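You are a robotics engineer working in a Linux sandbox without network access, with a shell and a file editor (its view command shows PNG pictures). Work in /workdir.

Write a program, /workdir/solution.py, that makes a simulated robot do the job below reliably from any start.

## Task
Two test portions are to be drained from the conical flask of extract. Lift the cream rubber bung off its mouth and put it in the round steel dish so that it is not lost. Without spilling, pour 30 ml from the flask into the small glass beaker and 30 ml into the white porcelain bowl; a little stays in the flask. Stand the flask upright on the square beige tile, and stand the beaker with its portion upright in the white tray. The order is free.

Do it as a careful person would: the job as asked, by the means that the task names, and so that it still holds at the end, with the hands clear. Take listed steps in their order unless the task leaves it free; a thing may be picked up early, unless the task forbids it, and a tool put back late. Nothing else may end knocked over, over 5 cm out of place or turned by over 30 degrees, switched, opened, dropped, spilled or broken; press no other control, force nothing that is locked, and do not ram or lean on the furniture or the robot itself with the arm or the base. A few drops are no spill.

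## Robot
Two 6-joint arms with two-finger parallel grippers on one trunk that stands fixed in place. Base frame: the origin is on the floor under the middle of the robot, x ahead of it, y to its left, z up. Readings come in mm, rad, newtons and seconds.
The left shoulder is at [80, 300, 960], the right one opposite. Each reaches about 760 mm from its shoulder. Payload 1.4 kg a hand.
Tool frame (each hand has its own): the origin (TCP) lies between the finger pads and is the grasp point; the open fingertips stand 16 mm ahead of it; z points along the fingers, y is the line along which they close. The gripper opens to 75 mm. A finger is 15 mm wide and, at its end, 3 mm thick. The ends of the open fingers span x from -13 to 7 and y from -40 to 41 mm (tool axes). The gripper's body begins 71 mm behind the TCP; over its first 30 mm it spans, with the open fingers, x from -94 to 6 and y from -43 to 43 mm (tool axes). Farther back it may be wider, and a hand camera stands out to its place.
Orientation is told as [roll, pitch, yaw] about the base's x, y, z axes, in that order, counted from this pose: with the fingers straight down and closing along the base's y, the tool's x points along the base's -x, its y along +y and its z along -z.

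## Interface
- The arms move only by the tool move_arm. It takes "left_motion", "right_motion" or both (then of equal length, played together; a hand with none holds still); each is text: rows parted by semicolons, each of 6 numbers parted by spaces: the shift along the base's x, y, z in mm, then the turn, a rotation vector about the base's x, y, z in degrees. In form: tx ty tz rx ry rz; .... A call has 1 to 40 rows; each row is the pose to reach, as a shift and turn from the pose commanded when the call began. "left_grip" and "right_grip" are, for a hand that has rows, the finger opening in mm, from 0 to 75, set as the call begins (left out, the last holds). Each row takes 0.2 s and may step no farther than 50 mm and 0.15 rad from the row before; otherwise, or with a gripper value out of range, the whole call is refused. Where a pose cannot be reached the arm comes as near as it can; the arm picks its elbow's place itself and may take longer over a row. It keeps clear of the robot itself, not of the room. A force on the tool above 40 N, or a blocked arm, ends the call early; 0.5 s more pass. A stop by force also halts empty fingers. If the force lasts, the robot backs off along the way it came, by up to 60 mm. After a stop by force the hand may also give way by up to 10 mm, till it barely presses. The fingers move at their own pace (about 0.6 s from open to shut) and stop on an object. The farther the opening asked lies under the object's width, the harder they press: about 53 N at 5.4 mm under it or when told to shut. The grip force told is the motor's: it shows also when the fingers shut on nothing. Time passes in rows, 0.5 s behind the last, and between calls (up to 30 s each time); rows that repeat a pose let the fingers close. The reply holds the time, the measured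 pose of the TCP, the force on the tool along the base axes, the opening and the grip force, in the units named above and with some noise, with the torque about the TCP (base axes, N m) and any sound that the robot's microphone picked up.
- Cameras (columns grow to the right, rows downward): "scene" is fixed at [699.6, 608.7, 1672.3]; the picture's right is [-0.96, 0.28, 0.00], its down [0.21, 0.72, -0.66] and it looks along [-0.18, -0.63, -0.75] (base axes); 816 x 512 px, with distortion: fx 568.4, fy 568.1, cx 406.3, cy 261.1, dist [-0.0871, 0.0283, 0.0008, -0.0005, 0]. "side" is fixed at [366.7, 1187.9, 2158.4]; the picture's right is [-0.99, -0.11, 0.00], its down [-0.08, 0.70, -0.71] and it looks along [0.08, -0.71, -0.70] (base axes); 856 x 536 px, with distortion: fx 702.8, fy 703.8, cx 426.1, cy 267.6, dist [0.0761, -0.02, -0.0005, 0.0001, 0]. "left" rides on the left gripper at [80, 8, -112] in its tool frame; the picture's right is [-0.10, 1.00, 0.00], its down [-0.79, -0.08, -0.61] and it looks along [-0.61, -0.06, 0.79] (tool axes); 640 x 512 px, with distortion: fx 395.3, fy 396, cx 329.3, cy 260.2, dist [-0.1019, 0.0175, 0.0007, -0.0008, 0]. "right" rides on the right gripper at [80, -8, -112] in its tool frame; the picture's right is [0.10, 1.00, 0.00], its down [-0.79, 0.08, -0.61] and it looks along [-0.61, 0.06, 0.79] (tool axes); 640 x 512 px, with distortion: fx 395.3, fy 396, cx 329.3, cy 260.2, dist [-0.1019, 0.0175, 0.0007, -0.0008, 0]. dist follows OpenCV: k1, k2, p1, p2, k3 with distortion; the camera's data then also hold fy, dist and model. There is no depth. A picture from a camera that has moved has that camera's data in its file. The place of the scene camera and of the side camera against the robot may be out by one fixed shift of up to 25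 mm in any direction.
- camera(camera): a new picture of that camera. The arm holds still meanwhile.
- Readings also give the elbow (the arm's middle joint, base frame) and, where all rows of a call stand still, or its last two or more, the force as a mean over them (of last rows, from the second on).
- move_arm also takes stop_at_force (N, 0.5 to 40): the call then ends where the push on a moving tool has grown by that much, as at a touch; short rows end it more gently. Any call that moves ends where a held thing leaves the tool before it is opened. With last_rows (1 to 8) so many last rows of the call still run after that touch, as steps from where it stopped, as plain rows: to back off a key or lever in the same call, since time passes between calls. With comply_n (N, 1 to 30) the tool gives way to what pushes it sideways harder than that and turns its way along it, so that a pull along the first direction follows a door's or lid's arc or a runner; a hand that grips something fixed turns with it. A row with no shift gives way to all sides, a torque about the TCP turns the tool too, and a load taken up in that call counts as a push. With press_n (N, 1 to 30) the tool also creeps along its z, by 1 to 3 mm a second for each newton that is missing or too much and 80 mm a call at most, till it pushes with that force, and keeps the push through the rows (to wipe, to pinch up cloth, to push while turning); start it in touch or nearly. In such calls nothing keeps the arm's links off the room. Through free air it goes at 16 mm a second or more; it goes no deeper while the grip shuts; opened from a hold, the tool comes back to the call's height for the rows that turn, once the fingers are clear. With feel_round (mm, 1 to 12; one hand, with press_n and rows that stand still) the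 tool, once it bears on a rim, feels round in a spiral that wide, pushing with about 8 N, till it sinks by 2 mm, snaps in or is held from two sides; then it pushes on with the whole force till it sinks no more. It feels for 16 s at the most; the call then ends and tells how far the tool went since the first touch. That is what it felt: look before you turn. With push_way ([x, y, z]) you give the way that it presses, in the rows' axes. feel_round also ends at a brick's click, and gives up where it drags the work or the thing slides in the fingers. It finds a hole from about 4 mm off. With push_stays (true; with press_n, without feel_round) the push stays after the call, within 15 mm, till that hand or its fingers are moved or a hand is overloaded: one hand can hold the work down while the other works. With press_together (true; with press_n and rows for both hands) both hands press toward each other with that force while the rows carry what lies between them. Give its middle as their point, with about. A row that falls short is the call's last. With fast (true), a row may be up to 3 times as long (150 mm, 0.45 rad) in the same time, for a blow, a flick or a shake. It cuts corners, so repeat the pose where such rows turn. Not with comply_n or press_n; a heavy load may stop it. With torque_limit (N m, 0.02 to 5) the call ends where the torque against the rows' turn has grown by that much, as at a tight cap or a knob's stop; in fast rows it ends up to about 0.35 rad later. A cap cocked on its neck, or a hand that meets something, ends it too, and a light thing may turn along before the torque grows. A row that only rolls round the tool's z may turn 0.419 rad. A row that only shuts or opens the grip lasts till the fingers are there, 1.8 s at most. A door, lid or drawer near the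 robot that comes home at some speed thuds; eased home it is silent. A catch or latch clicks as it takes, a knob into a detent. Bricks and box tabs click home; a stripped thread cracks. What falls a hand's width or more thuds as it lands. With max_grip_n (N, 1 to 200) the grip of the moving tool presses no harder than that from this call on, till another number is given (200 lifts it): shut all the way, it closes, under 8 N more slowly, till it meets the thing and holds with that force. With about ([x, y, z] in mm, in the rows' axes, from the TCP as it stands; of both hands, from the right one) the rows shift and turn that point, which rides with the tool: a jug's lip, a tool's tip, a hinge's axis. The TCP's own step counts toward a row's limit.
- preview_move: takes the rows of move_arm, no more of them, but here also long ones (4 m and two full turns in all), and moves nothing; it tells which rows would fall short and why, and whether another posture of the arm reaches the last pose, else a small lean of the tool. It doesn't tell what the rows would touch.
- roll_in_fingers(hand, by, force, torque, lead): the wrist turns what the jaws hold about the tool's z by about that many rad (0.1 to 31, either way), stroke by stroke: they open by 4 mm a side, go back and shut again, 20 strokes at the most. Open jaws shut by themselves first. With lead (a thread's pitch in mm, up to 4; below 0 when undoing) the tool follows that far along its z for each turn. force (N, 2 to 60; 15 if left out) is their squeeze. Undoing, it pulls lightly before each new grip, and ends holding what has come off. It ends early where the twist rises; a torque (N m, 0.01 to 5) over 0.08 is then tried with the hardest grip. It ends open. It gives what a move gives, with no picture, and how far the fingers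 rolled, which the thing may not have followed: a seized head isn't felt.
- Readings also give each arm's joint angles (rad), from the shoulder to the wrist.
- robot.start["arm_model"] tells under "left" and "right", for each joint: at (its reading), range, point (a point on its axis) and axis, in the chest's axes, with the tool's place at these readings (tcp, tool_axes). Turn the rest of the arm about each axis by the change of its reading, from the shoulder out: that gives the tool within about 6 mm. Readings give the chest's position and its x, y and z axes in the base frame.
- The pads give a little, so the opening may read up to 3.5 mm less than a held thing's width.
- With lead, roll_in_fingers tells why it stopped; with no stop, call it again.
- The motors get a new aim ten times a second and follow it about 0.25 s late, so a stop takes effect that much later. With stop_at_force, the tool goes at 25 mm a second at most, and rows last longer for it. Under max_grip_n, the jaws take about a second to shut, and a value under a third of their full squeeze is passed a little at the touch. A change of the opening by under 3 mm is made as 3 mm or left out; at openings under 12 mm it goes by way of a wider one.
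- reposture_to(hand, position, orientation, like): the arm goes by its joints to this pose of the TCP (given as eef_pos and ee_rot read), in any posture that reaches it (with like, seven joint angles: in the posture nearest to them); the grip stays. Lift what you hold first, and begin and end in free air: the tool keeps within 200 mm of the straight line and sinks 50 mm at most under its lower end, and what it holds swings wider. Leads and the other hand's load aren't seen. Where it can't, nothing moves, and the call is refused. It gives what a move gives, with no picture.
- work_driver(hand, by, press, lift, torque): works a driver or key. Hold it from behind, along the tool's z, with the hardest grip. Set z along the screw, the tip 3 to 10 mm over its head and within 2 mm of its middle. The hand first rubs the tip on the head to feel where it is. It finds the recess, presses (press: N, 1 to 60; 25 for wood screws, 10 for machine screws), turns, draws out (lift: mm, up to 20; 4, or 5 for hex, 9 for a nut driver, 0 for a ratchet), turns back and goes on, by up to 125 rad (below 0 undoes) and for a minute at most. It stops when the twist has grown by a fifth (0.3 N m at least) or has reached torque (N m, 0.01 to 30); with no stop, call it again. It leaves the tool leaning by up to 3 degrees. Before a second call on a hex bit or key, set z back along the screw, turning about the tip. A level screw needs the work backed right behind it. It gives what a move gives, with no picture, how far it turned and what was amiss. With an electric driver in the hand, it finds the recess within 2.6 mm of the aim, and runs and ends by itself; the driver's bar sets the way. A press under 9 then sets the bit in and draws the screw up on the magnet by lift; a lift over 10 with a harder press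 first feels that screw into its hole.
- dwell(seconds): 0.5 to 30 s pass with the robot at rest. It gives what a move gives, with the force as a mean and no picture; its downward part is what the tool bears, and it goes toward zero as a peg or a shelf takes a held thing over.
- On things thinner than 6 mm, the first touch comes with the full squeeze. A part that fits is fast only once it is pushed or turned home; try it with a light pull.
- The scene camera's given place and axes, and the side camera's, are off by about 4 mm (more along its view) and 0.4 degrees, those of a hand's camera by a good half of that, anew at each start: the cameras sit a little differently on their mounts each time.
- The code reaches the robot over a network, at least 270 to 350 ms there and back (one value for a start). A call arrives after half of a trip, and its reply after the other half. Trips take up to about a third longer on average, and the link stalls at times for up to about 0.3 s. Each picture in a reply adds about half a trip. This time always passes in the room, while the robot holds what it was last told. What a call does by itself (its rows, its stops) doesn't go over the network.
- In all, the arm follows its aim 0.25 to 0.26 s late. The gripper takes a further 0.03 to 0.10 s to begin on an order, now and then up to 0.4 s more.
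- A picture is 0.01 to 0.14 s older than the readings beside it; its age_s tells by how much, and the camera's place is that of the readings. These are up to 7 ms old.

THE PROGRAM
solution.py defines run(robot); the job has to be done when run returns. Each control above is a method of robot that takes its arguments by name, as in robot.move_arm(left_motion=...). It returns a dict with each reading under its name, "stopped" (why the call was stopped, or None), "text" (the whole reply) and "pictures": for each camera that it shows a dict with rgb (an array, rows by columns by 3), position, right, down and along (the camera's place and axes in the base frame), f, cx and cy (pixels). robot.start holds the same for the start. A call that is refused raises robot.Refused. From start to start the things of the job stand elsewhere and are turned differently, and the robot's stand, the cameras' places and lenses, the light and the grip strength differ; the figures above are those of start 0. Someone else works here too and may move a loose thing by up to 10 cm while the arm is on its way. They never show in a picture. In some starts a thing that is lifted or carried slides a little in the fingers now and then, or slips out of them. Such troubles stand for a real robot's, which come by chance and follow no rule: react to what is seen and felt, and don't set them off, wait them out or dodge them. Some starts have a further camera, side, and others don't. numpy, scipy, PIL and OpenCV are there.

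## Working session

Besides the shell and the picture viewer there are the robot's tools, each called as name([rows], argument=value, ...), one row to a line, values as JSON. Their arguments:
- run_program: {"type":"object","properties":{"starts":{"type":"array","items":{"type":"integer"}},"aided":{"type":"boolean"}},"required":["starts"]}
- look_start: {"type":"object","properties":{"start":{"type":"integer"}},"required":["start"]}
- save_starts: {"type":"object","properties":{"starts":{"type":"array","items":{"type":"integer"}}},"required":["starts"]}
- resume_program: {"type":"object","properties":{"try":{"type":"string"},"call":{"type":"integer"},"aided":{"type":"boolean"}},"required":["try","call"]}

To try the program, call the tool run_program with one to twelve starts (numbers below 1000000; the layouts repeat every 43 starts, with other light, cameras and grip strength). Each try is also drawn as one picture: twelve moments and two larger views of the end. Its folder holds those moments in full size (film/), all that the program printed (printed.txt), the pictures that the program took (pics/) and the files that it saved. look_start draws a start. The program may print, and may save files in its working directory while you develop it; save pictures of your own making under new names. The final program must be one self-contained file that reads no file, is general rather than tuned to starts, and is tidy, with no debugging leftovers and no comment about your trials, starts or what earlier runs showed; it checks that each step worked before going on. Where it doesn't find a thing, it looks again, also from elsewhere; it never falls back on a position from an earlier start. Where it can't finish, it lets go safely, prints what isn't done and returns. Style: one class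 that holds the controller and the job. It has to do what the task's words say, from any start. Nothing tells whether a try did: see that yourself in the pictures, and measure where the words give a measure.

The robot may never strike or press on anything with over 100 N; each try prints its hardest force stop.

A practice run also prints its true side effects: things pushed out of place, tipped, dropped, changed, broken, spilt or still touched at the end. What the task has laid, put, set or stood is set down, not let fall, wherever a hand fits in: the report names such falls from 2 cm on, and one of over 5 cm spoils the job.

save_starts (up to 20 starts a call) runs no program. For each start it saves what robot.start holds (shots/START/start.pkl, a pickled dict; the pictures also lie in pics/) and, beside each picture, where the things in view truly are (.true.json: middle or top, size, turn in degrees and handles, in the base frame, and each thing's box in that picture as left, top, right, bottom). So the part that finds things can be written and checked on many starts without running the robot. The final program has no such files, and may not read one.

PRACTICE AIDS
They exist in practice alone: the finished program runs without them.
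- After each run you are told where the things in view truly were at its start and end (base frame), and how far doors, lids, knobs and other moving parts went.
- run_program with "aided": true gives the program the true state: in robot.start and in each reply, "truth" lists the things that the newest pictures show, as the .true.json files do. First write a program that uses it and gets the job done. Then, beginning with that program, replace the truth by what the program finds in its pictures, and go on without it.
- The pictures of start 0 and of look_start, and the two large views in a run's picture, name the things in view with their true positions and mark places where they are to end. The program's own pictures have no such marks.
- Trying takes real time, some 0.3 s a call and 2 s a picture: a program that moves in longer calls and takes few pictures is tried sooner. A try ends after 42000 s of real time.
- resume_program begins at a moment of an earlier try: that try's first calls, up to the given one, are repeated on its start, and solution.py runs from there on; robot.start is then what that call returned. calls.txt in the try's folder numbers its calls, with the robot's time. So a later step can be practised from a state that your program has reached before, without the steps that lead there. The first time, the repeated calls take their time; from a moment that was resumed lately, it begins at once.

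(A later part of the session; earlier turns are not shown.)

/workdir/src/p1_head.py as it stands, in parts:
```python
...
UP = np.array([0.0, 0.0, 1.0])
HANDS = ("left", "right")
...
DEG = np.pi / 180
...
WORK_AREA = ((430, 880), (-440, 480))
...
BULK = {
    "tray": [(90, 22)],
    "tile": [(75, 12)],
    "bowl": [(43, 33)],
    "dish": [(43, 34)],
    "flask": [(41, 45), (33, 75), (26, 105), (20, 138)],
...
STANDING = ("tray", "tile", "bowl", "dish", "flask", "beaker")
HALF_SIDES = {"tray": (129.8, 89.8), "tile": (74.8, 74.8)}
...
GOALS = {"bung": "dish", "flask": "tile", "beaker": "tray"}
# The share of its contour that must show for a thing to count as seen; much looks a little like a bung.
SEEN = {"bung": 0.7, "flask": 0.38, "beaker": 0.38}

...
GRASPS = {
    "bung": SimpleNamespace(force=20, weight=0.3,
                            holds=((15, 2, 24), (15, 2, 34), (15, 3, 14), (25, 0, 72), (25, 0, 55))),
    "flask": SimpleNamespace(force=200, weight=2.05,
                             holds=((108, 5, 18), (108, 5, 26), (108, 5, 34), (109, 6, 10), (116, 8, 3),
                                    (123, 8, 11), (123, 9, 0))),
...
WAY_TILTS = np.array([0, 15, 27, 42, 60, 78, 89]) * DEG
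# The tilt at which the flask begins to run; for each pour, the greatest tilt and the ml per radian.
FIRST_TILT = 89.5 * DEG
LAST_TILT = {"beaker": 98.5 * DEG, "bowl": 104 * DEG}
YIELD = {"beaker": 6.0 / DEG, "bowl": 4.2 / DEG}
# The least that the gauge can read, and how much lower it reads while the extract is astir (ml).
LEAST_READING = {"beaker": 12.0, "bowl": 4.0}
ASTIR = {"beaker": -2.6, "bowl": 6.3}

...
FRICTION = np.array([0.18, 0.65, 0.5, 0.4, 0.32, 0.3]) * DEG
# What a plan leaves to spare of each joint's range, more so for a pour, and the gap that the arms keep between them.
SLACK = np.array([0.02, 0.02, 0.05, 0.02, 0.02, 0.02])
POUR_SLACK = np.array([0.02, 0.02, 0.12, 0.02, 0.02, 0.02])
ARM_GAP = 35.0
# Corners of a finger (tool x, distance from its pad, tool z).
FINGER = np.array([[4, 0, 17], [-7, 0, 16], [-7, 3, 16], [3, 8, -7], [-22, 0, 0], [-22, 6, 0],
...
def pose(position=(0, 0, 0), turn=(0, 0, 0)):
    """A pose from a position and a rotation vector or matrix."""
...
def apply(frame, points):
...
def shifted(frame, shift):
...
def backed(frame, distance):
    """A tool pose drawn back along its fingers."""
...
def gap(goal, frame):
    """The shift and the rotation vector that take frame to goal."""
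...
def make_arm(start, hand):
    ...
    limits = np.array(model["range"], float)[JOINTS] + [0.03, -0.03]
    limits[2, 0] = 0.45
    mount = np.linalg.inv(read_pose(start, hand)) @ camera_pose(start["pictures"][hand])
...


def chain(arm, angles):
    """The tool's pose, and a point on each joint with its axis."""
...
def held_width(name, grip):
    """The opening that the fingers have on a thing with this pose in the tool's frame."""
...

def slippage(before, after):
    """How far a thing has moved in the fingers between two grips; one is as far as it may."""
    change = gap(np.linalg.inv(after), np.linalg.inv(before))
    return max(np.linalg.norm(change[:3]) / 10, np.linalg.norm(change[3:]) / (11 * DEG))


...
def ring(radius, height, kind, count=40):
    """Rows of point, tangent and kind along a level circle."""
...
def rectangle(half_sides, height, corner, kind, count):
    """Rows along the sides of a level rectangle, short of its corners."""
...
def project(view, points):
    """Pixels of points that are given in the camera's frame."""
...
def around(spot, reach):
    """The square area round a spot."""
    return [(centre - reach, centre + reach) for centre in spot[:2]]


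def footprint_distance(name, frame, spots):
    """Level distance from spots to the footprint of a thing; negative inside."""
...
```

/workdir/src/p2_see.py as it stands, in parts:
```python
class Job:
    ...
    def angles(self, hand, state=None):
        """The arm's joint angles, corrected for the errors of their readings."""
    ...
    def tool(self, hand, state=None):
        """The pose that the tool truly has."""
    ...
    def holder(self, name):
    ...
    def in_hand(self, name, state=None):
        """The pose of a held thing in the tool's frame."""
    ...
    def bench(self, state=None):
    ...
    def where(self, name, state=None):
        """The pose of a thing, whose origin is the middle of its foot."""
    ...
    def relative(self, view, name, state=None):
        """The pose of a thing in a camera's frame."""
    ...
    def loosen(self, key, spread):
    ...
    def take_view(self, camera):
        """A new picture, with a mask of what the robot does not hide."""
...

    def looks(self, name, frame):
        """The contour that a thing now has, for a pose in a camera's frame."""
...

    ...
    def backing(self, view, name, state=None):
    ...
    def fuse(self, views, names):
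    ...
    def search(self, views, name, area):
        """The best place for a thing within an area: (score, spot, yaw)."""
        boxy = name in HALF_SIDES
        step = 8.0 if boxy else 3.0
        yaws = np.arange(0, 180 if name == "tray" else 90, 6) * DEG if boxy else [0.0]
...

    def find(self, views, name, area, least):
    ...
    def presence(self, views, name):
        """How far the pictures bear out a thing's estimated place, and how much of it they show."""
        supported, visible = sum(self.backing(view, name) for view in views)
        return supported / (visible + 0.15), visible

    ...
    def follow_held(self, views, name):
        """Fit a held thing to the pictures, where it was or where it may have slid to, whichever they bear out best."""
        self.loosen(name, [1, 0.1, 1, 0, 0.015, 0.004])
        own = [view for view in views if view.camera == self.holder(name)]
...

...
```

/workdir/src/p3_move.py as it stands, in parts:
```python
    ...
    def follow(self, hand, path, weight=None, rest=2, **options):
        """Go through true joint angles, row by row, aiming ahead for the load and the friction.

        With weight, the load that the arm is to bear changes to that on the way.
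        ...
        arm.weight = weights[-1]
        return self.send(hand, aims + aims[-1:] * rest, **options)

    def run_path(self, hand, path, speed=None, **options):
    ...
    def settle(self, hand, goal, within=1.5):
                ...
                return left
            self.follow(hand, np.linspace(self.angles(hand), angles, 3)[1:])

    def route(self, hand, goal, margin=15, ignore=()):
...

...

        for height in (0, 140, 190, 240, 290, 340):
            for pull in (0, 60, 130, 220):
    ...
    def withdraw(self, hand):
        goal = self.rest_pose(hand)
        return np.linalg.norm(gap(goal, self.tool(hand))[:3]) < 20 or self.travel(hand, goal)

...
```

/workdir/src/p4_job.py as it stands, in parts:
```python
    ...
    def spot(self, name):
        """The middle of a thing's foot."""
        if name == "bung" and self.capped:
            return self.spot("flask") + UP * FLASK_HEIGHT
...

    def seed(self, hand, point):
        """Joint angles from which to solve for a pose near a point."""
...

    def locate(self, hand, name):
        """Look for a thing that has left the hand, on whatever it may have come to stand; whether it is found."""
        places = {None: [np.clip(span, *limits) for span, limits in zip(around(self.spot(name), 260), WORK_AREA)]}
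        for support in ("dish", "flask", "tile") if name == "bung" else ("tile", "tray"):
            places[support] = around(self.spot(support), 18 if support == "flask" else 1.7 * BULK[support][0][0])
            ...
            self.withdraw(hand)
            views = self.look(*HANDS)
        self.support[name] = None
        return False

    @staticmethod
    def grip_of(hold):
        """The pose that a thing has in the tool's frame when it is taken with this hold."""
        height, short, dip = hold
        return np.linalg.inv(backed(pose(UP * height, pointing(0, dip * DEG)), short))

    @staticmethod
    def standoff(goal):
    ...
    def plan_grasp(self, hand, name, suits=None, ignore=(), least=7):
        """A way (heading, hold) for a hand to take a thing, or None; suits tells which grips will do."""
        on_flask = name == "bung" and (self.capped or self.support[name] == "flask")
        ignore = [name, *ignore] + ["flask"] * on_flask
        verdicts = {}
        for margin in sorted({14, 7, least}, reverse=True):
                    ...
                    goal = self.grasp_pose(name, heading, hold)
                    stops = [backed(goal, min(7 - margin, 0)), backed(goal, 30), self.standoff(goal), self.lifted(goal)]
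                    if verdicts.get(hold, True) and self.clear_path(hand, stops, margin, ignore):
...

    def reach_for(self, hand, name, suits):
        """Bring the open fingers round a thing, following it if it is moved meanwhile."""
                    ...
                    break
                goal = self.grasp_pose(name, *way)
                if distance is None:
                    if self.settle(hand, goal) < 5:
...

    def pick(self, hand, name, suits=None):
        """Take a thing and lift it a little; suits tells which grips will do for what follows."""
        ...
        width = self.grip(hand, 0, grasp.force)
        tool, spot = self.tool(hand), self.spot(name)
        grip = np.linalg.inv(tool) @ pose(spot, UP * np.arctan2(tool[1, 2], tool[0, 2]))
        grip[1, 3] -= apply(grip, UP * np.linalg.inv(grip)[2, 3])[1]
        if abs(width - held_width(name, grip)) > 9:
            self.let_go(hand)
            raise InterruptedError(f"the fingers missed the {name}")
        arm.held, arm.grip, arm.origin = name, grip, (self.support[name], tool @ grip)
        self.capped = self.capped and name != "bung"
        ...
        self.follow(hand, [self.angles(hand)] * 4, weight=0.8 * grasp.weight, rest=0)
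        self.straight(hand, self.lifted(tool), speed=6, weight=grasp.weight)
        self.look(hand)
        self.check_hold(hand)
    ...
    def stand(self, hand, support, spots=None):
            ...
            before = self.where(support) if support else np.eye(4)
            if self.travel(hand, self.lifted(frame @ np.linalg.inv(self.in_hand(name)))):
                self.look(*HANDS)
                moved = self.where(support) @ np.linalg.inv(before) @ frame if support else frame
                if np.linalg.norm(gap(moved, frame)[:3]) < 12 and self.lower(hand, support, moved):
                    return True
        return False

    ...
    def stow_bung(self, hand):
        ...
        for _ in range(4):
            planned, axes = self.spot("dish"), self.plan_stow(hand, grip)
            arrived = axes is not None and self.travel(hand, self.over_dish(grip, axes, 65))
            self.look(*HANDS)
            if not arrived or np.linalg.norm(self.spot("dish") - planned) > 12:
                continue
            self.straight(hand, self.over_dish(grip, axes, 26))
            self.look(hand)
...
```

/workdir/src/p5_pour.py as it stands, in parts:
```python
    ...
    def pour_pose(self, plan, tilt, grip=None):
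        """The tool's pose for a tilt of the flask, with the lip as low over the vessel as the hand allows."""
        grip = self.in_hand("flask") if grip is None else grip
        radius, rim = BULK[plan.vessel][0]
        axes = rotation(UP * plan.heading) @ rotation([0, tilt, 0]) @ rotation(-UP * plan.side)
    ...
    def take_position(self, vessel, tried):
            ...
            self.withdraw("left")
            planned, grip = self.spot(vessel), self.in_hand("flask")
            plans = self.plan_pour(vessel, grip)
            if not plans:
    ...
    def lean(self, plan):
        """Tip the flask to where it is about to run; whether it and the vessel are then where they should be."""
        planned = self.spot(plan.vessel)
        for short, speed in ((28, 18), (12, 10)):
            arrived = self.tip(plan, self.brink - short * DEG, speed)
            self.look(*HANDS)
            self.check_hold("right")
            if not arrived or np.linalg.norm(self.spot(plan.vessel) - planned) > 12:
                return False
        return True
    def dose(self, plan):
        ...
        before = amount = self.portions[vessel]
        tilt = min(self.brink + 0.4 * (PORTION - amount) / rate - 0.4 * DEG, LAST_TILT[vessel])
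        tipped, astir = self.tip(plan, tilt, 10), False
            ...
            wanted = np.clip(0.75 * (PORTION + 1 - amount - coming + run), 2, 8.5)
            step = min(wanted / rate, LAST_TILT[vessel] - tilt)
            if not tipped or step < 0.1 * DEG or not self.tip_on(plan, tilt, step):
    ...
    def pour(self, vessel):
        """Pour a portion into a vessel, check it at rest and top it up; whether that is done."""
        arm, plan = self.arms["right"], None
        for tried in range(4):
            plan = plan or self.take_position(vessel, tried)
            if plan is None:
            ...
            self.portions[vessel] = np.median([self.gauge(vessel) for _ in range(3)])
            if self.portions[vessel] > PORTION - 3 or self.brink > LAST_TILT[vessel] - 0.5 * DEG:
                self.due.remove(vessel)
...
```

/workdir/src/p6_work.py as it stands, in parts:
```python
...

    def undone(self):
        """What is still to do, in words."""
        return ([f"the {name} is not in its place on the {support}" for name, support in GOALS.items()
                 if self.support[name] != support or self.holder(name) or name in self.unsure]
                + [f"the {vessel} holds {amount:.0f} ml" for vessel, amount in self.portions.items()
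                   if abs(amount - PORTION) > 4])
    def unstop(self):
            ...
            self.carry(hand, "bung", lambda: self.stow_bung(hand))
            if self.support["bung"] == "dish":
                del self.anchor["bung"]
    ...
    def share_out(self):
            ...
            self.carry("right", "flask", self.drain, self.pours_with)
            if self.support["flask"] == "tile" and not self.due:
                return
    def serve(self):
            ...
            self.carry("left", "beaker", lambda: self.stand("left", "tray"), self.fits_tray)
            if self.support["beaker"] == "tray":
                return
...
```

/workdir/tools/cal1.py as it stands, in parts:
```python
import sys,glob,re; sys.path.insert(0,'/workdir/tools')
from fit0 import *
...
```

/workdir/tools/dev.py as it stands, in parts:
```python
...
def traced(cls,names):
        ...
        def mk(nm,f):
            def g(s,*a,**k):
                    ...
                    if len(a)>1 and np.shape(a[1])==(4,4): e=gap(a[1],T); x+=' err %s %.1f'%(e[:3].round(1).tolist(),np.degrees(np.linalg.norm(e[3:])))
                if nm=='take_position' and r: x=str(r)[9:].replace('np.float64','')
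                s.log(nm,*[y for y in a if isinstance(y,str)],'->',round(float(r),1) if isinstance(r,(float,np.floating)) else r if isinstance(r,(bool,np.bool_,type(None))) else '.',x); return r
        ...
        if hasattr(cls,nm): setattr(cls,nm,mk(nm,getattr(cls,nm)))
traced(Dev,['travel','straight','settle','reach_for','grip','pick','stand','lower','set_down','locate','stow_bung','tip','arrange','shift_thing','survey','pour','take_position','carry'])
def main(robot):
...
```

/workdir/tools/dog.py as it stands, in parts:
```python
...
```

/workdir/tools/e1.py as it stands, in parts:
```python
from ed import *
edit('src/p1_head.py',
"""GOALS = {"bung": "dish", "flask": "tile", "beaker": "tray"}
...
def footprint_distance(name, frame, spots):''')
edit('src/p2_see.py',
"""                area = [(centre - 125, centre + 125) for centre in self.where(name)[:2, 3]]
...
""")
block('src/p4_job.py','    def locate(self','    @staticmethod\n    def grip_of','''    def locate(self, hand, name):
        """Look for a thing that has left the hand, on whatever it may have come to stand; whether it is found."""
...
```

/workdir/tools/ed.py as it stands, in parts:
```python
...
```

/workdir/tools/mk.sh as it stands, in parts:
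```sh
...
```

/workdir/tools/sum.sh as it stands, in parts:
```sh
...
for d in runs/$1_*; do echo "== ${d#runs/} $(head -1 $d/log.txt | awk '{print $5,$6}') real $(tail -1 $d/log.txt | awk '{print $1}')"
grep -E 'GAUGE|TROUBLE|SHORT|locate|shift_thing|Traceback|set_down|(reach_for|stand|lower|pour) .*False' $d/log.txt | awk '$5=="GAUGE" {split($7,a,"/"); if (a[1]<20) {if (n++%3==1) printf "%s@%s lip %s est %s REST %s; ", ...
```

```bash
cd /workdir; export OMP_NUM_THREADS=1 OPENBLAS_NUM_THREADS=1; cp -r src tools/src_017; cat > /tmp/e.py <<'EOF'
import sys; sys.path.insert(0,'/workdir/tools')
from ed import *
edit('src/p1_head.py','limits[2, 0] = 0.45','limits[2, 0] = LEAST_BEND',
'''SLACK = np.array([0.02, 0.02, 0.05, 0.02, 0.02, 0.02])
POUR_SLACK = np.array([0.02, 0.02, 0.12, 0.02, 0.02, 0.02])
''','''SLACK = np.array([0.02, 0.02, 0.12, 0.02, 0.02, 0.02])
POUR_SLACK = np.array([0.02, 0.02, 0.19, 0.02, 0.02, 0.02])
''',
'''# What a plan leaves to spare''','''# The elbow stays bent by this much (rad), lest it snap through.
LEAST_BEND = 0.38
# What a plan leaves to spare''',
'holds=((15, 2, 24), (15, 2, 34), (15, 3, 14),','holds=((18, 2, 24), (18, 2, 34), (18, 3, 14),',
'"bowl": 6.3}','"bowl": 7.0}',
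'''# The tilt at which the flask begins to run; for each pour, the greatest tilt and the ml per radian.
FIRST_TILT = 89.5 * DEG
LAST_TILT = {"beaker": 98.5 * DEG, "bowl": 104 * DEG}
''','''# The tilt at which the flask begins to run; for each pour, the tilt that it is planned up to, the
# greatest that it may take, and the ml per radian.
FIRST_TILT = 89.5 * DEG
LAST_TILT = {"beaker": 98.5 * DEG, "bowl": 104 * DEG}
MOST_TILT = {"beaker": 103 * DEG, "bowl": 108 * DEG}
''',
'np.linalg.norm(change[:3]) / 10,','np.linalg.norm(change[:3]) / 13,',
'SEEN = {"bung": 0.7,','SEEN = {"bung": 0.66,',
'''def slippage(''','''def well_gripped(name, grip, width, on_flask):
    """Whether the fingers' opening fits a thing; too wide for the bung, they have caught the flask's lip."""
    return -9 < width - held_width(name, grip) < (3 if on_flask else 12 if name == "bung" else 9)


def slippage(''')
edit('src/p2_see.py','self.loosen(name, [1, 0.1, 1, 0, 0.015, 0.004])','self.loosen(name, [0.8, 0.1, 0.4, 0, 0.015, 0.004])',
'''    def looks(self, name, frame):''','''    def bench_only(self, view):
        """A view in which the opaque things count as hidden, so that only what lies between them shows."""
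        clear = view.clear.copy()
        for name in ("tray", "tile", "bowl", "dish"):
            radius, height = BULK[name][0]
            rim = (rectangle(HALF_SIDES[name], height, 0, 0, 2) if name in HALF_SIDES else ring(radius, height, 0))[:, :3]
            foot = rim * [1, 1, 0] * (1 if name in HALF_SIDES else 0.7)
            points = apply(self.relative(view, name), np.vstack([rim, foot]))
            if points[:, 2].min() > 40:
                hull = cv2.convexHull(project(view, points).astype(np.int32))
                cv2.fillConvexPoly(clear, hull, 0)
                cv2.polylines(clear, [hull], True, 0, 4)
        return SimpleNamespace(**{**vars(view), "clear": clear})

    def fit_for(self, views, name):
        """The views as they serve to look for a thing; a bung on the bench may have rolled against others."""
        astray = name == "bung" and not self.support[name] and not self.holder(name)
        return [self.bench_only(view) for view in views] if astray else views

    def looks(self, name, frame):''',
'''        boxy = name in HALF_SIDES
''','''        views, boxy = self.fit_for(views, name), name in HALF_SIDES
''',
'sum(self.backing(view, name) for view in views)','sum(self.backing(view, name) for view in self.fit_for(views, name))')
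edit('src/p3_move.py','''        """Go through true joint angles, row by row, aiming ahead for the load and the friction.
''','''        """Go through true joint angles, aiming ahead for the load and the friction; whether the tool got there.
''','''        return self.send(hand, aims + aims[-1:] * rest, **options)
''','''        sent = self.send(hand, aims + aims[-1:] * rest, **options)
        return sent and np.linalg.norm(gap(chain(arm, last)[0], chain(arm, self.angles(hand))[0])[:3]) < 25
''','np.linspace(self.angles(hand), angles, 3)[1:]','np.linspace(self.angles(hand), angles, 3 + int(left / 10))[1:]',
'for height in (0, 140, 190, 240, 290, 340):','for height in (0, 100, 120, 140, 190, 240, 290, 340):')
edit('src/p4_job.py','''    def seed(self, hand, point):''','''    def stands_on(self, name):
        return "flask" if name == "bung" and self.capped else self.support[name]

    def seed(self, hand, point):''',
'''        on_flask = name == "bung" and (self.capped or self.support[name] == "flask")
        ignore = [name, *ignore] + ["flask"] * on_flask
''','''        ignore = [name, *ignore] + ["flask"] * (self.stands_on(name) == "flask")
''','backed(goal, min(7 - margin, 0))','backed(goal, min(7 - margin, 3))',
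'''                goal = self.grasp_pose(name, *way)
''','''                goals = [backed(self.grasp_pose(name, *way), short) for short in range(4)]
                goal = next((goal for goal in goals if self.solve(hand, goal) is not None), goals[0])
''',
'''        tool, spot = self.tool(hand), self.spot(name)
''','''        tool, spot, support = self.tool(hand), self.spot(name), self.stands_on(name)
''','if abs(width - held_width(name, grip)) > 9:','if not well_gripped(name, grip, width, support == "flask"):',
'(self.support[name], tool @ grip)','(support, tool @ grip)',
'''        self.straight(hand, self.lifted(tool), speed=6, weight=grasp.weight)
''','''        if not self.straight(hand, self.lifted(tool), speed=6, weight=grasp.weight):
            self.straight(hand, tool, speed=3, weight=0.0)
            self.release(hand, support)
            self.let_go(hand)
            raise InterruptedError(f"the {name} did not come up freely")
''')
edit('src/p5_pour.py','''/ rate - 0.4 * DEG, LAST_TILT[vessel])''','''/ rate - 0.4 * DEG, MOST_TILT[vessel])''',
'step = min(wanted / rate, LAST_TILT[vessel] - tilt)','step = min(wanted / rate, MOST_TILT[vessel] - tilt)',
'self.brink > LAST_TILT[vessel] - 0.5 * DEG','self.brink > MOST_TILT[vessel] - 0.5 * DEG',
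'''        arm, plan = self.arms["right"], None
''','''        arm, plan = self.arms["right"], None
        self.brink = min(self.brink, FIRST_TILT + 1.5 * DEG + sum(self.portions[name] / YIELD[name] for name in YIELD))
''')
edit('src/p6_work.py','''    def undone(self):
        """What is still to do, in words."""
        return ([f"the {name} is not in its place on the {support}" for name, support in GOALS.items()
                 if self.support[name] != support or self.holder(name) or name in self.unsure]
''','''    def placed(self, name):
        """Whether a thing was last seen standing where it belongs, with all its foot."""
        goal = GOALS[name]
        if self.support[name] != goal or self.holder(name) or name in self.unsure:
            return False
        return name == "bung" or footprint_distance(goal, self.where(goal), self.spot(name)) < 4 - BULK[name][0][0]

    def undone(self):
        """What is still to do, in words."""
        return ([f"the {name} is not in its place on the {GOALS[name]}" for name in GOALS if not self.placed(name)]
''','if self.support["bung"] == "dish":','if self.placed("bung"):','if self.support["flask"] == "tile" and not self.due:','if self.placed("flask") and not self.due:',
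'if self.support["beaker"] == "tray":','if self.placed("beaker"):')
EOF
python3 /tmp/e.py; awk 'length>120 {print FILENAME": "FNR": "length}' src/*; cd tools; cat > q7.py <<'EOF'
from v2 import *
n=0
for d in sorted(glob.glob('/workdir/runs/0*_*')):
    try: R=Run(os.path.basename(d)); a=R.snaps[0]['truth']
    except Exception: continue
    L=int(d.split('start')[1])%43
    T={t['name']:t for t in json.load(open(f'/workdir/shots/{L}/pics/000_scene.true.json'))['things']}
    out=[(N,np.subtract(a[N]['centre'],T[N]['centre']).tolist()) for N in NAMES.values() if N in a and N in T and np.linalg.norm(np.subtract(a[N]['centre'],T[N]['centre']))>5]
    n+=1
    if out: print(os.path.basename(d),out)
print(n)
EOF
python3 q7.py; sed -n 30,80p mock.py
```

```text
src/p2_see.py: 171: 122
60
    def dwell(s,seconds): s.t+=seconds+.4; return s.rep()
    def camera(s,camera): s.n+=1; s.t+=.5; return dict(stopped=None,pictures={camera:s.start['pictures'][camera]},truth=s.start['truth'])
def blind(cls,n):
    X=truth(n)
    class B(cls):
        def __init__(s,r):
            cls.__init__(s,r); m=getattr(r,"r",r); m.job=s; s._m=None
        def look(s,*h): getattr(s.robot,"r",s.robot).n+=len(h)+2; return []
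        def presence(s,*a): return .8,2
        def gauge(s,v):
            s.out=max(getattr(s,'out',0),(s.tilt()/DEG-89.5)*5); s.got=getattr(s,'got',{}); s.got[v]=s.out-sum(x for k,x in s.got.items() if k!=v); return s.got[v]-(ASTIR[v] if s.tilt()>1 else 0)
        def bare(s,*a): return True
        def survey(s):
            for h in HANDS: assert s.travel(h,s.rest_pose(h))
            for a in X: s.put(a,X[a],X[a][2],.5); s.unsure.discard(a)
    return B
```

```bash
cd /workdir; export OMP_NUM_THREADS=1 OPENBLAS_NUM_THREADS=1; cat > /tmp/e.py <<'EOF'
import sys; sys.path.insert(0,'/workdir/tools')
from ed import *
edit('src/p2_see.py','''            radius, height = BULK[name][0]
            rim = (rectangle(HALF_SIDES[name], height, 0, 0, 2) if name in HALF_SIDES else ring(radius, height, 0))[:, :3]
            foot = rim * [1, 1, 0] * (1 if name in HALF_SIDES else 0.7)
''','''            (radius, height), boxy = BULK[name][0], name in HALF_SIDES
            rim = (rectangle(HALF_SIDES[name], height, 0, 0, 2) if boxy else ring(radius, height, 0))[:, :3]
            foot = rim * [1, 1, 0] * (1 if boxy else 0.7)
''')
EOF
python3 /tmp/e.py; cd tools; cat > q8.py <<'EOF'
from v2 import *
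import re
rng=np.random.default_rng(int(sys.argv[1][-2:]))
for r in sys.argv[1:]:
    R=Run(r); L=open(R.dir+'/log.txt').read().split('\n'); looks=[(k,l) for k,l in enumerate(L) if ' look ' in l]
    def before(pat,n):
        k=max(i for i,l in enumerate(L) if re.search(pat,l)); return [l for i,l in looks if i<k][-n]
    for name,l in (('flask',before('reach_for .* bung',3)),('dish',before('stow_bung',2)),('flask',before('reach_for right flask',3)),('beaker',before('take_position beaker',2)),('bowl',before('take_position bowl',2)),('tile',before('lower right tile',2)),('beaker',before('reach_for left beaker',3)),('tray',before('lower left tray',2))):
        w=l.split(); p=int(w[3][1:]); hands=[{'l':'left','r':'right'}[c] for c in w[5]]; j=R.job(p-1); i=p-len(hands)-len(j.fixed); j=R.job(i); j.fixed=j.fixed[:1]
        if 'bung' in j.anchor and not j.holder('bung'): del j.anchor['bung']
        V=[j.take_view(c) for c in j.fixed+hands]; vis=j.presence(V,name); R.at=i; p0=j.spot(name)
        for _ in range(200):
            a=rng.uniform(0,6.28); d=rng.uniform(25,100)*np.array([np.cos(a),np.sin(a),0])
            if all(footprint_distance(o,j.where(o),p0+d)>BULK[name][0][0] for o in STANDING if o!=name) and (p0+d)[0]>480: break
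        j.anchor[name]=shifted(j.anchor[name],d); t=time.time(); V=j.look(*hands)
        print(r[-2:],name,'vis %.1f'%vis[1],d[:2].round(),'err %.0f'%np.linalg.norm(j.spot(name)-p0),'pres %.2f'%j.presence(V,name)[0],'%.0fs'%(time.time()-t),end='; ',flush=True)
    print()
EOF
(timeout 560 python3 q8.py 017_start55 017_start69 017_start76 017_start78 > /tmp/a.txt 2>&1 & timeout 560 python3 q8.py 017_start81 017_start88 016_start47 016_start50 > /tmp/b.txt 2>&1; wait); cat /tmp/a.txt /tmp/b.txt
```

```text
55 flask vis 1.4 [ 44. -79.] err 1 pres 0.60 0s; 55 dish vis 2.2 [ 8. 41.] err 2 pres 0.69 1s; 55 flask vis 0.8 [-81.   4.] err 82 pres 0.02 0s; 55 beaker vis 1.0 [-27. -92.] err 1 pres 0.70 1s; 55 bowl vis 1.8 [85. 48.] err 2 pres 0.81 1s; 55 tile vis 1.4 [32. 69.] err 2 pres 0.56 1s; 55 beaker vis 1.8 [-38.  -5.] err 38 pres -0.19 0s; 55 tray vis 1.9 [ 34. -39.] err 1 pres 0.67 1s; 
69 flask vis 1.4 [20. 18.] err 1 pres 0.61 0s; 69 dish vis 2.8 [  2. -35.] err 1 pres 0.55 1s; 69 flask vis 1.5 [62. 47.] err 1 pres 0.57 0s; 69 beaker vis 2.0 [44. 47.] err 1 pres 0.87 0s; 69 bowl vis 2.0 [-2. 61.] err 0 pres 0.93 1s; 69 tile vis 2.0 [ 46. -38.] err 1 pres 0.58 1s; 69 beaker vis 1.7 [ 62. -70.] err 1 pres 0.55 0s; 69 tray vis 2.2 [ 10. -31.] err 1 pres 0.57 1s; 
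76 flask vis 1.4 [-44. -18.] err 0 pres 0.69 0s; 76 dish vis 2.7 [ -7. -28.] err 151 pres 0.59 1s; 76 flask vis 1.5 [-9. 25.] err 0 pres 0.65 0s; 76 beaker vis 2.0 [97. 20.] err 1 pres 0.82 1s; 76 bowl vis 2.0 [-17.  89.] err 1 pres 0.93 1s; 76 tile vis 2.0 [10. 69.] err 1 pres 0.44 1s; 76 beaker vis 1.7 [  8. -39.] err 0 pres 0.60 0s; 76 tray vis 1.9 [25. 40.] err 0 pres 0.48 1s; 
78 flask vis 1.4 [ 29. -10.] err 1 pres 0.70 0s; 78 dish vis 2.6 [ 35. -36.] err 1 pres 0.60 1s; 78 flask vis 1.4 [-31.   0.] err 1 pres 0.71 0s; 78 beaker vis 2.0 [-77.  -2.] err 1 pres 0.72 1s; 78 bowl vis 2.0 [-66.   5.] err 2 pres 0.89 1s; 78 tile vis 1.8 [ 6. 57.] err 3 pres 0.46 1s; 78 beaker vis 1.0 [-55.  -9.] err 1 pres 0.65 0s; 78 tray vis 1.8 [-28.  11.] err 5 pres 0.49 1s; 
81 flask vis 1.5 [-37.  16.] err 1 pres 0.68 0s; 81 dish vis 2.5 [-59.  22.] err 3 pres 0.66 1s; 81 flask vis 1.3 [-32.   7.] err 1 pres 0.45 1s; 81 beaker vis 2.0 [92. -5.] err 1 pres 0.69 1s; 81 bowl vis 1.1 [-84. -49.] err 0 pres 0.87 1s; 81 tile vis 1.6 [-74. -32.] err 81 pres 0.01 1s; 81 beaker vis 1.9 [90.  6.] err 1 pres 0.59 0s; 81 tray vis 2.3 [41. 25.] err 2 pres 0.55 1s; 
88 flask vis 1.4 [-19. -84.] err 86 pres -0.21 0s; 88 dish vis 2.4 [52. 52.] err 1 pres 0.62 1s; 88 flask vis 1.4 [ 36. -93.] err 99 pres -0.19 0s; 88 beaker vis 1.6 [-2. 90.] err 0 pres 0.74 1s; 88 bowl vis 1.3 [-52.  51.] err 1 pres 0.88 1s; 88 tile vis 1.6 [-20.  47.] err 34 pres 0.47 1s; 88 beaker vis 2.0 [  7. -57.] err 1 pres 0.46 0s; 88 tray vis 2.4 [-18.  57.] err 1 pres 0.60 1s; 
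47 flask vis 1.4 [-66.  34.] err 1 pres 0.67 0s; 47 dish vis 1.6 [-33. -52.] err 1 pres 0.54 0s; 47 flask vis 1.4 [ 65. -56.] err 0 pres 0.56 0s; 47 beaker vis 2.0 [ -3. 100.] err 1 pres 0.77 1s; 47 bowl vis 2.0 [56. 60.] err 1 pres 0.93 1s; 47 tile vis 2.0 [ 67. -40.] err 1 pres 0.58 1s; 47 beaker vis 1.0 [24. 37.] err 1 pres 0.61 0s; 47 tray vis 2.0 [ 89. -40.] err 4 pres 0.51 1s; 
50 flask vis 1.4 [  9. -66.] err 3 pres 0.64 0s; 50 dish vis 1.8 [-15. -32.] err 1 pres 0.61 0s; 50 flask vis 1.5 [73. 44.] err 1 pres 0.68 0s; 50 beaker vis 2.0 [-69. -69.] err 1 pres 0.86 1s; 50 bowl vis 2.0 [89. 37.] err 1 pres 0.93 2s; 50 tile vis 1.9 [31. 21.] err 37 pres -0.07 1s; 50 beaker vis 1.7 [26.  6.] err 1 pres 0.65 1s; 50 tray vis 2.2 [ 37. -32.] err 2 pres 0.53 2s; 
```

```bash
cd /workdir/tools; export OMP_NUM_THREADS=1 OPENBLAS_NUM_THREADS=1; cat > q9.py <<'EOF'
import re,glob,collections
D=collections.defaultdict(list)
for d in sorted(glob.glob('/workdir/runs/01[67]_*')):
    if d.endswith(('71','68','45','52','62','77')): continue
    L=open(d+'/log.txt').read().split('\n'); looks=[(k,l) for k,l in enumerate(L) if ' look ' in l]
    for nm,pat,ns in (('flk','reach_for .* bung -> True',(3,2,1)),('dih','stow_bung',(2,1)),('flk','reach_for .* flask -> True',(3,2,1)),('ber','take_position beaker -> \\.',(2,1,0,-1)),('bol','take_position bowl -> \\.',(2,1,0,-1)),('tie','lower right tile',(2,1)),('ber','reach_for .* beaker -> True',(3,2,1)),('try','lower left tray',(2,1))):
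        for k in [i for i,l in enumerate(L) if re.search(pat,l)]:
            m=len([1 for i,l in looks if i<k])
            for n in ns: D[pat,n].append(float(re.search(nm+r' (-?[\d.]+)',looks[m-n][1].split('|')[1]).group(1)))
for k,v in D.items(): print(k,sorted(v)[:4],len(v))
EOF
python3 q9.py
cat > q10.py <<'EOF'
from v2 import *
import re
R=Run('017_start76'); L=open(R.dir+'/log.txt').read().split('\n'); k=[i for i,l in enumerate(L) if 'stow_bung' in l][0]; l=[l for l in L[:k] if ' look ' in l][-2]; p=int(l.split()[3][1:]); j=R.job(p-4); j.fixed=j.fixed[:1]
p0=j.spot('dish'); j.anchor['dish']=shifted(j.anchor['dish'],[-7,-28,0]); V=j.look(*HANDS); print(p0,j.spot('dish'),[j.backing(v,'dish').round(2) for v in V]); print(j.search(V,'dish',around(p0,20)))
EOF
python3 q10.py
```

```text
('reach_for .* bung -> True', 3) [0.53, 0.63, 0.63, 0.65] 19
('reach_for .* bung -> True', 2) [0.5, 0.5, 0.51, 0.52] 19
('reach_for .* bung -> True', 1) [0.37, 0.41, 0.41, 0.41] 19
('stow_bung', 2) [0.46, 0.57, 0.6, 0.61] 16
('stow_bung', 1) [0.34, 0.41, 0.42, 0.42] 16
('reach_for .* flask -> True', 3) [0.45, 0.52, 0.53, 0.54] 34
('reach_for .* flask -> True', 2) [0.48, 0.48, 0.5, 0.52] 34
('reach_for .* flask -> True', 1) [0.3, 0.44, 0.46, 0.5] 34
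('take_position beaker -> \\.', 2) [0.67, 0.68, 0.69, 0.72] 20
('take_position beaker -> \\.', 1) [0.57, 0.63, 0.64, 0.65] 20
('take_position beaker -> \\.', 0) [0.59, 0.64, 0.66, 0.68] 20
('take_position beaker -> \\.', -1) [0.62, 0.63, 0.63, 0.64] 20
('take_position bowl -> \\.', 2) [0.82, 0.82, 0.84, 0.86] 19
('take_position bowl -> \\.', 1) [0.81, 0.82, 0.82, 0.83] 19
('take_position bowl -> \\.', 0) [0.64, 0.75, 0.77, 0.78] 19
('take_position bowl -> \\.', -1) [0.12, 0.28, 0.31, 0.31] 19
('lower right tile', 2) [0.4, 0.45, 0.48, 0.49] 21
('lower right tile', 1) [0.31, 0.4, 0.42, 0.42] 21
('reach_for .* beaker -> True', 3) [0.24, 0.46, 0.48, 0.49] 25
('reach_for .* beaker -> True', 2) [0.35, 0.37, 0.39, 0.41] 25
('reach_for .* beaker -> True', 1) [0.3, 0.31, 0.32, 0.33] 25
('lower left tray', 2) [0.5, 0.59, 0.6, 0.61] 18
('lower left tray', 1) [0.57, 0.57, 0.58, 0.6] 18
[ 491.87197879 -240.33948118  788.29925418] [ 379.92859167 -340.96883936  788.99204853] [array([0.25, 0.27]), array([0., 0.]), array([0., 0.])]
(np.float64(0.5226513814252731), array([ 490.62197879, -239.33948118]), 0.0)
```

```bash
cd /workdir; export OMP_NUM_THREADS=1 OPENBLAS_NUM_THREADS=1; cat > /tmp/e.py <<'EOF'
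import sys; sys.path.insert(0,'/workdir/tools')
from ed import *
edit('src/p1_head.py','''    """The square area round a spot."""
    return [(centre - reach, centre + reach) for centre in spot[:2]]
''','''    """The square area round a spot, as far as it lies on the bench."""
    return [np.clip([centre - reach, centre + reach], *limits) for centre, limits in zip(spot, WORK_AREA)]
''','''SEEN = {"bung": 0.66, "flask": 0.38, "beaker": 0.38}
''','''SEEN = {"bung": 0.66, "flask": 0.38, "beaker": 0.38}
# With less than this share showing, a thing is no longer where it was.
GONE = 0.15
''')
edit('src/p3_move.py','''        goal = self.rest_pose(hand)
        return np.linalg''','''        """Take an arm out of the way; with a load, back over where that stood."""
        arm, goal = self.arms[hand], self.rest_pose(hand)
        if arm.held:
            goal = shifted(arm.origin[1] @ np.linalg.inv(self.in_hand(arm.held)), UP * 45) @ pose([0, 0, -8])
        return np.linalg''')
edit('src/p4_job.py','''        places = {None: [np.clip(span, *limits) for span, limits in zip(around(self.spot(name), 260), WORK_AREA)]}
''','''        places = {None: around(self.spot(name), 260)}
''','''    def locate(self, hand, name):''','''    def stays(self, name, *hands, least=GONE):
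        """Look; whether a thing is seen to stand where it did."""
        before = self.spot(name)
        return self.presence(self.look(*hands), name)[0] > least and np.linalg.norm(self.spot(name) - before) < 12

    def look_again(self, name):
        """Take both arms out of the way, and look all over the bench for a thing that has been moved."""
        for hand in HANDS:
            self.withdraw(hand)
        views = self.look(*HANDS)
        if self.find(views, name, WORK_AREA, max(self.presence(views, name)[0] + 0.15, SEEN.get(name, 0.45))):
            self.fuse(views, [name])

    def locate(self, hand, name):''')
block('src/p4_job.py','    def reach_for(','    def pick(','''    def close_in(self, hand, name, way, mark):
        """Ease the open fingers round a thing from its standoff, as long as the mark stays in place."""
        for distance in (20, 0, None):
            if not self.stays(mark, hand):
                return False
            goals = [backed(self.grasp_pose(name, *way), short) for short in range(4)]
            goal = next((goal for goal in goals if self.solve(hand, goal) is not None), goals[0])
            if distance is not None and not self.straight(hand, backed(goal, distance)):
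                return False
        return self.settle(hand, goal) < 5

    def reach_for(self, hand, name, suits):
        """Bring the open fingers round a thing, following it if it is moved meanwhile."""
        mark = "flask" if self.stands_on(name) == "flask" else name
        for _ in range(4):
            if self.presence(self.inspect(hand, name), mark)[0] > GONE:
                way = self.plan_grasp(hand, name, suits, least=2)
                if way is None:
                    return False
                if self.travel(hand, self.standoff(self.grasp_pose(name, *way))):
                    if self.close_in(hand, name, way, mark):
                        return True
                    self.straight(hand, self.standoff(self.tool(hand)))
            self.look_again(mark)
        return False

''')
edit('src/p4_job.py','''            if self.travel(hand, self.lifted(frame @ np.linalg.inv(self.in_hand(name)))):
                self.look(*HANDS)
                moved = self.where(support) @ np.linalg.inv(before) @ frame if support else frame
                if np.linalg.norm(gap(moved, frame)[:3]) < 12 and self.lower(hand, support, moved):
                    return True
''','''            if not self.travel(hand, self.lifted(frame @ np.linalg.inv(self.in_hand(name)))):
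                continue
            if not support:
                self.look(*HANDS)
            elif not self.stays(support, *HANDS):
                self.look_again(support)
                continue
            moved = self.where(support) @ np.linalg.inv(before) @ frame if support else frame
            if np.linalg.norm(gap(moved, frame)[:3]) < 12 and self.lower(hand, support, pose(moved[:3, 3], frame[:3, :3])):
                return True
''','''            planned, axes = self.spot("dish"), self.plan_stow(hand, grip)
            arrived = axes is not None and self.travel(hand, self.over_dish(grip, axes, 65))
            self.look(*HANDS)
            if not arrived or np.linalg.norm(self.spot("dish") - planned) > 12:
                continue
''','''            axes = self.plan_stow(hand, grip)
            arrived = axes is not None and self.travel(hand, self.over_dish(grip, axes, 65))
            if not (arrived and self.stays("dish", *HANDS)):
                self.look_again("dish")
                continue
''')
edit('src/p5_pour.py','''            planned, grip = self.spot(vessel), self.in_hand("flask")
''','''            grip = self.in_hand("flask")
''','''            self.look(*HANDS)
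            self.check_hold("right")
            if arrived and np.linalg.norm(self.spot(vessel) - planned) < 12:
                arrived = any(self.travel("left", goal) for goal in lookouts)
                self.look(*HANDS)
            if np.linalg.norm(self.spot(vessel) - planned) < 12:
                plan.path = self.solve_all("right", self.pour_poses(plan))
                if arrived and plan.path is not None:
                    return plan
                tried += 1
''','''            stayed = self.stays(vessel, *HANDS)
            self.check_hold("right")
            if arrived and stayed:
                arrived = any(self.travel("left", goal) for goal in lookouts)
                stayed = self.stays(vessel, *HANDS)
            if not stayed:
                self.look_again(vessel)
                continue
            plan.path = self.solve_all("right", self.pour_poses(plan))
            if arrived and plan.path is not None:
                return plan
            tried += 1
''','''        planned = self.spot(plan.vessel)
        for short, speed in ((28, 18), (12, 10)):
            arrived = self.tip(plan, self.brink - short * DEG, speed)
            self.look(*HANDS)
            self.check_hold("right")
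            if not arrived or np.linalg.norm(self.spot(plan.vessel) - planned) > 12:
''','''        for short, speed, least in ((28, 18, GONE), (12, 10, -1)):
            arrived = self.tip(plan, self.brink - short * DEG, speed)
            stayed = self.stays(plan.vessel, *HANDS, least=least)
            self.check_hold("right")
            if not (arrived and stayed):
''')
EOF
python3 /tmp/e.py; sed -n '/    def lower/,/    def over_dish/p' src/p4_job.py
```

```text
    def lower(self, hand, support, frame):
        """Ease the held thing down into a pose on a support, and let go of it there."""
        name = self.arms[hand].held
        base = (lambda: self.where(support)) if support else (lambda: pose(UP * self.bench()))
        local = np.linalg.inv(base()) @ frame

        def goal(height):
            return shifted(base() @ local, UP * height) @ np.linalg.inv(self.in_hand(name))

        self.straight(hand, goal(9), speed=6)
        self.look(hand)
        self.settle(hand, goal(5), within=2)
        self.straight(hand, goal(-3), speed=1.5, weight=0.0)
        if self.spot(name)[2] - frame[2, 3] > 12:
            return False
        self.release(hand, support)
        self.let_go(hand)
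        return True

    def stand(self, hand, support, spots=None):
        """Stand the held thing upright on the tile or the tray, or else on one of some spots of the bench."""
        name = self.arms[hand].held
        for _ in range(4):
            places = self.spots_on(support, name) if spots is None else spots
            frame = self.plan_stand(hand, name, self.in_hand(name), places)
            if frame is None:
                return False
            before = self.where(support) if support else np.eye(4)
            if not self.travel(hand, self.lifted(frame @ np.linalg.inv(self.in_hand(name)))):
                continue
            if not support:
                self.look(*HANDS)
            elif not self.stays(support, *HANDS):
                self.look_again(support)
                continue
            moved = self.where(support) @ np.linalg.inv(before) @ frame if support else frame
            if np.linalg.norm(gap(moved, frame)[:3]) < 12 and self.lower(hand, support, pose(moved[:3, 3], frame[:3, :3])):
                return True
        return False

    def set_down(self, hand):
        """Put whatever a hand holds back where it was taken from, or else where it belongs."""
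        arm = self.arms[hand]
        if arm.held == "bung":
            return self.stow_bung(hand)
        support, frame = arm.origin
        if np.linalg.norm(self.spot(arm.held) - frame[:3, 3]) < 60 and self.lower(hand, support, frame):
            return True
        return (self.stand(hand, support, [frame[:3, 3]]) or self.stand(hand, GOALS[arm.held])
                or self.stand(hand, None, self.free_spots(arm.held, self.look(*HANDS))))

    def over_dish(self, grip, axes, height):
```

```bash
cd /workdir; export OMP_NUM_THREADS=1 OPENBLAS_NUM_THREADS=1; cat > /tmp/e.py <<'EOF'
import sys; sys.path.insert(0,'/workdir/tools')
from ed import *
block('src/p4_job.py','    def lower(','    def set_down(','''    def lower(self, hand, support, frame):
        """Ease the held thing down into a pose on a support and let go of it there, unless that moves."""
        name, base = self.arms[hand].held, self.spot(support)

        def goal(height):
            return shifted(frame, self.spot(support) - base + UP * height) @ np.linalg.inv(self.in_hand(name))

        if not self.stays(support, *HANDS):
            return False
        self.straight(hand, goal(9), speed=6)
        if self.stays(support, hand):
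            self.settle(hand, goal(5), within=2)
            self.straight(hand, goal(-3), speed=1.5, weight=0.0)
            if self.spot(name)[2] - frame[2, 3] < 12:
                self.release(hand, support)
                self.let_go(hand)
                return True
        self.straight(hand, self.lifted(self.tool(hand)), speed=6, weight=0.85 * GRASPS[name].weight)
        return False

    def stand(self, hand, support, spots=None):
        """Stand the held thing upright on the tile or the tray, or else on one of some spots of the bench."""
        name = self.arms[hand].held
        for _ in range(4):
            places = self.spots_on(support, name) if spots is None else spots
            frame = self.plan_stand(hand, name, self.in_hand(name), places)
            if frame is None:
                return False
            arrived = self.travel(hand, self.lifted(frame @ np.linalg.inv(self.in_hand(name))))
            if arrived and self.lower(hand, support, frame):
                return True
            if support:
                self.look_again(support)
        return False

''')
edit('src/p4_job.py','''        """The middle of a thing's foot."""
''','''        """The middle of a thing's foot; None stands for the bench."""
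        if name is None:
            return UP * self.bench()
''','''        before = self.spot(name)
        return self.presence(self.look(*hands), name)[0] > least and np.linalg.norm(self.spot(name) - before) < 12
''','''        before, views = self.spot(name), self.look(*hands)
        return name is None or (self.presence(views, name)[0] > least and np.linalg.norm(self.spot(name) - before) < 12)
''')
edit('src/p3_move.py','goal = shifted(arm.origin[1] @ np.linalg.inv(self.in_hand(arm.held)), UP * 45) @ pose([0, 0, -8])','goal = self.lifted(arm.origin[1] @ np.linalg.inv(self.in_hand(arm.held)))')
EOF
python3 /tmp/e.py; awk 'length>120 {print FILENAME": "FNR": "length}' src/*; cd tools; (timeout 550 python3 m1.py $(seq 0 19) > /tmp/a.txt 2>&1 & timeout 550 python3 m1.py $(seq 20 39) > /tmp/b.txt 2>&1; wait); cat /tmp/a.txt /tmp/b.txt | sed 's/be(.*) R/R/; s/done, with.*bowl/OK/; s/>dish//; s/>tile//; s/>tray//; s/arr0s//; s/sim//' | tr '\n' ';' | cut -c1-3500
```

```text
 0 Rbu  Rfl Lbe OK   235 real 4; 1 Rbu  Rfl Lbe OK   237 real 4; 2 Lbu  Rfl Lbe OK   243 real 5; 3 Rbu arr1s Rfl Lbe OK   229 real 5; 4 Rbu arr1s Rfl Lbe OK   238 real 6; 5 Rbu arr2s Rfl Lbe OK   233 real 7; 6 Rbu  Rfl Lbe OK   232 real 5; 7 Rbu  Rfl Lbe OK   230 real 5; 8 Rbu  Rfl Lbe OK   234 real 6; 9 Rbu  Rfl Lbe OK   236 real 4;10 Rbu  Rfl Lbe OK   233 real 4;11 Lfl>[683, 59] arr8s Rbu arr1s Rfl Lbe OK   280 real 16;12 Lbu  Rfl Lbe OK   239 real 6;13 Lfl>[585, -68] arr35s Rbu arr2s Rfl Lbe OK   282 real 44;14 Rbu  Rfl Lbe OK   234 real 5;15 Rbu  Rfl Lbe OK   233 real 3;16 Rfl>[735, -13] arr12s Rbu arr1s Rfl Lbe OK   284 real 21;17 Rbu  Rfl Lbe OK   238 real 4;18 Rbu  Rfl Lbe OK   234 real 3;19 Rbu  Rfl Lbe OK   239 real 4;20 Rbu  Rfl Lbe OK   232 real 4;21 Rbu  Rfl Lbe OK   235 real 5;22 Rbu  Rfl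 Lbe OK   236 real 4;23 Lbe>[580, 135] Lfl>[707, 35] arr14s Rbu  Rfl Lbe OK   324 real 20;24 Rbu  Rfl Lbe OK   232 real 4;25 Lbe>[705, 60] Lfl>[735, -42] arr25s Rbu arr2s Rfl Lbe OK   333 real 36;26 Rfl>[732, -14] arr7s Rbu arr1s Rfl Lbe OK   283 real 14;27 Rbu  Rfl Lbe OK   238 real 5;28 Lfl>[708, 9] arr5s Rbu  Rfl Lbe OK   280 real 11;29 Rbu  Rfl Lbe OK   237 real 5;30 Rfl>[711, -13] arr5s Rbu  Rfl Lbe OK   281 real 11;31 Lbu Lfl>[657, 134] arr12s Rfl Lbe OK   285 real 18;32 Rbu  Rfl Lbe OK   238 real 6;33 Lfl>[707, 9] arr3s Rbu  Rfl Lbe OK   281 real 8;34 Rbu  Rfl Lbe OK   233 real 3;35 Lfl>[732, 9] arr10s Rbu arr1s Rfl Lbe OK   280 real 19;36 Rbu  Rfl Lbe OK   234 real 4;37 Rbu  Rfl Lbe OK   238 real 5;38 Lbu Lfl>[732, 59] arr6s Rfl Lbe OK   280 real 11;39 Rbu  Rfl Lbe OK   236 real 4;
```

```bash
cd /workdir; export OMP_NUM_THREADS=1 OPENBLAS_NUM_THREADS=1; cat > tools/x_job.py <<'EOF'
DROP={21:'way',30:'way',18:'way'}
MOVE={1:('flask','dish','beaker','tray'),8:('flask2','bowl','tile','beaker2'),22:('dish','bowl','tile','tray'),37:('flask','beaker','beaker2')}
def script(j):
    n=layout(j.robot); j.log('layout',n); d=DROP.get(n); todo=set(MOVE.get(n,())); rng=np.random.default_rng(n)
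    if d:
        def stow(hand):
            del j.stow_bung
            if d=='way':
                g=j.in_hand('bung'); p=j.route(hand,j.over_dish(g,j.plan_stow(hand,g),65)); j.run_path(hand,p[:int(len(p)*0.55)])
            j.log('DROP'); j.grip(hand,50); j.grip(hand,0)
        j.stow_bung=stow; j.survey(); j.unstop(); j.log(j.undone()); print(j.undone()); return
    def corrupt(key):
        if key not in todo: return
        todo.remove(key); name=key.rstrip('2'); p=j.spot(name)
        for _ in range(300):
            a=rng.uniform(2,4.3) if key in('flask','flask2','beaker2') else rng.uniform(0,6.28); s=rng.uniform(25,70)*np.array([np.cos(a),np.sin(a),0])
            if all(footprint_distance(o,j.where(o),p+s)>BULK[name][0][0] for o in STANDING if o!=name) and 480<(p+s)[0]<740: break
        j.anchor[name]=shifted(j.anchor[name],s); j.log('CORRUPT',key,s.round())
    def hook(meth,f,after=False):
        g=getattr(j,meth)
        def h(*a,**k):
            if not after: f(*a)
            r=g(*a,**k)
            if after: f(*a)
            return r
        setattr(j,meth,h)
    if todo:
        pg=j.plan_grasp
        def plan_grasp(hand,name,*a,**k):
            if k.get('least')==2: corrupt({'bung':'flask','flask':'flask2','beaker':'beaker2'}[name])
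            return pg(hand,name,*a,**k)
        j.plan_grasp=plan_grasp
        hook('stow_bung',lambda *a:corrupt('dish')); hook('take_position',lambda v,*a:corrupt(v)); hook('stand',lambda h,s,*a:corrupt(s))
    j.work()
EOF
sed -i "s/'locate','stow_bung'/'locate','look_again','stow_bung'/; s/x=str(r)\[9:\].replace('np.float64','')/x=str(r)[9:].replace('np.float64','').split('path')[0]/" tools/dev.py
sed -i 's/|locate|/|locate|look_again|CORRUPT|/' tools/sum.sh
bash tools/mk.sh tools/x_job.py 8000; cd tools; cat > m2.py <<'EOF'
from mock import *
G=dict(globals()); os.chdir('/tmp'); exec(open('/workdir/tools/dev.py').read(),G); exec(open('/workdir/tools/x_job.py').read(),G)
for n in map(int,sys.argv[1:]):
    G['WRAP']=lambda c:blind(c,n); G['Dev'].save=lambda s:0; G['main'](Mock(n)); print(n,os.popen("grep -c CORRUPT /tmp/log.txt; tail -2 /tmp/log.txt").read())
EOF
timeout 400 python3 m2.py 1 8 22 37 | cut -c1-200
```

```text
done, with 30 ml in the beaker and 29 ml in the bowl
1 4
   4  237.0 #74 p0  travel left -> True [330, 285, 1023] dip 52 w 75.0 err [0.4, 0.1, 0.3] 0.1
   4  237.0 #74 p0  end

done, with 28 ml in the beaker and 29 ml in the bowl
8 4
   6  235.5 #73 p0  travel left -> True [330, 285, 1023] dip 52 w 75.0 err [0.3, -0.0, 0.3] 0.0
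   6  235.5 #73 p0  end

done, with 30 ml in the beaker and 30 ml in the bowl
22 4
   4  234.4 #74 p0  travel left -> True [330, 285, 1023] dip 52 w 75.0 err [0.3, 0.1, 0.0] 0.1
   4  234.4 #74 p0  end

done, with 28 ml in the beaker and 29 ml in the bowl
37 3
   5  237.7 #73 p0  travel left -> True [329, 285, 1023] dip 52 w 75.0 err [0.5, 0.2, 0.4] 0.1
   5  237.7 #73 p0  end
```

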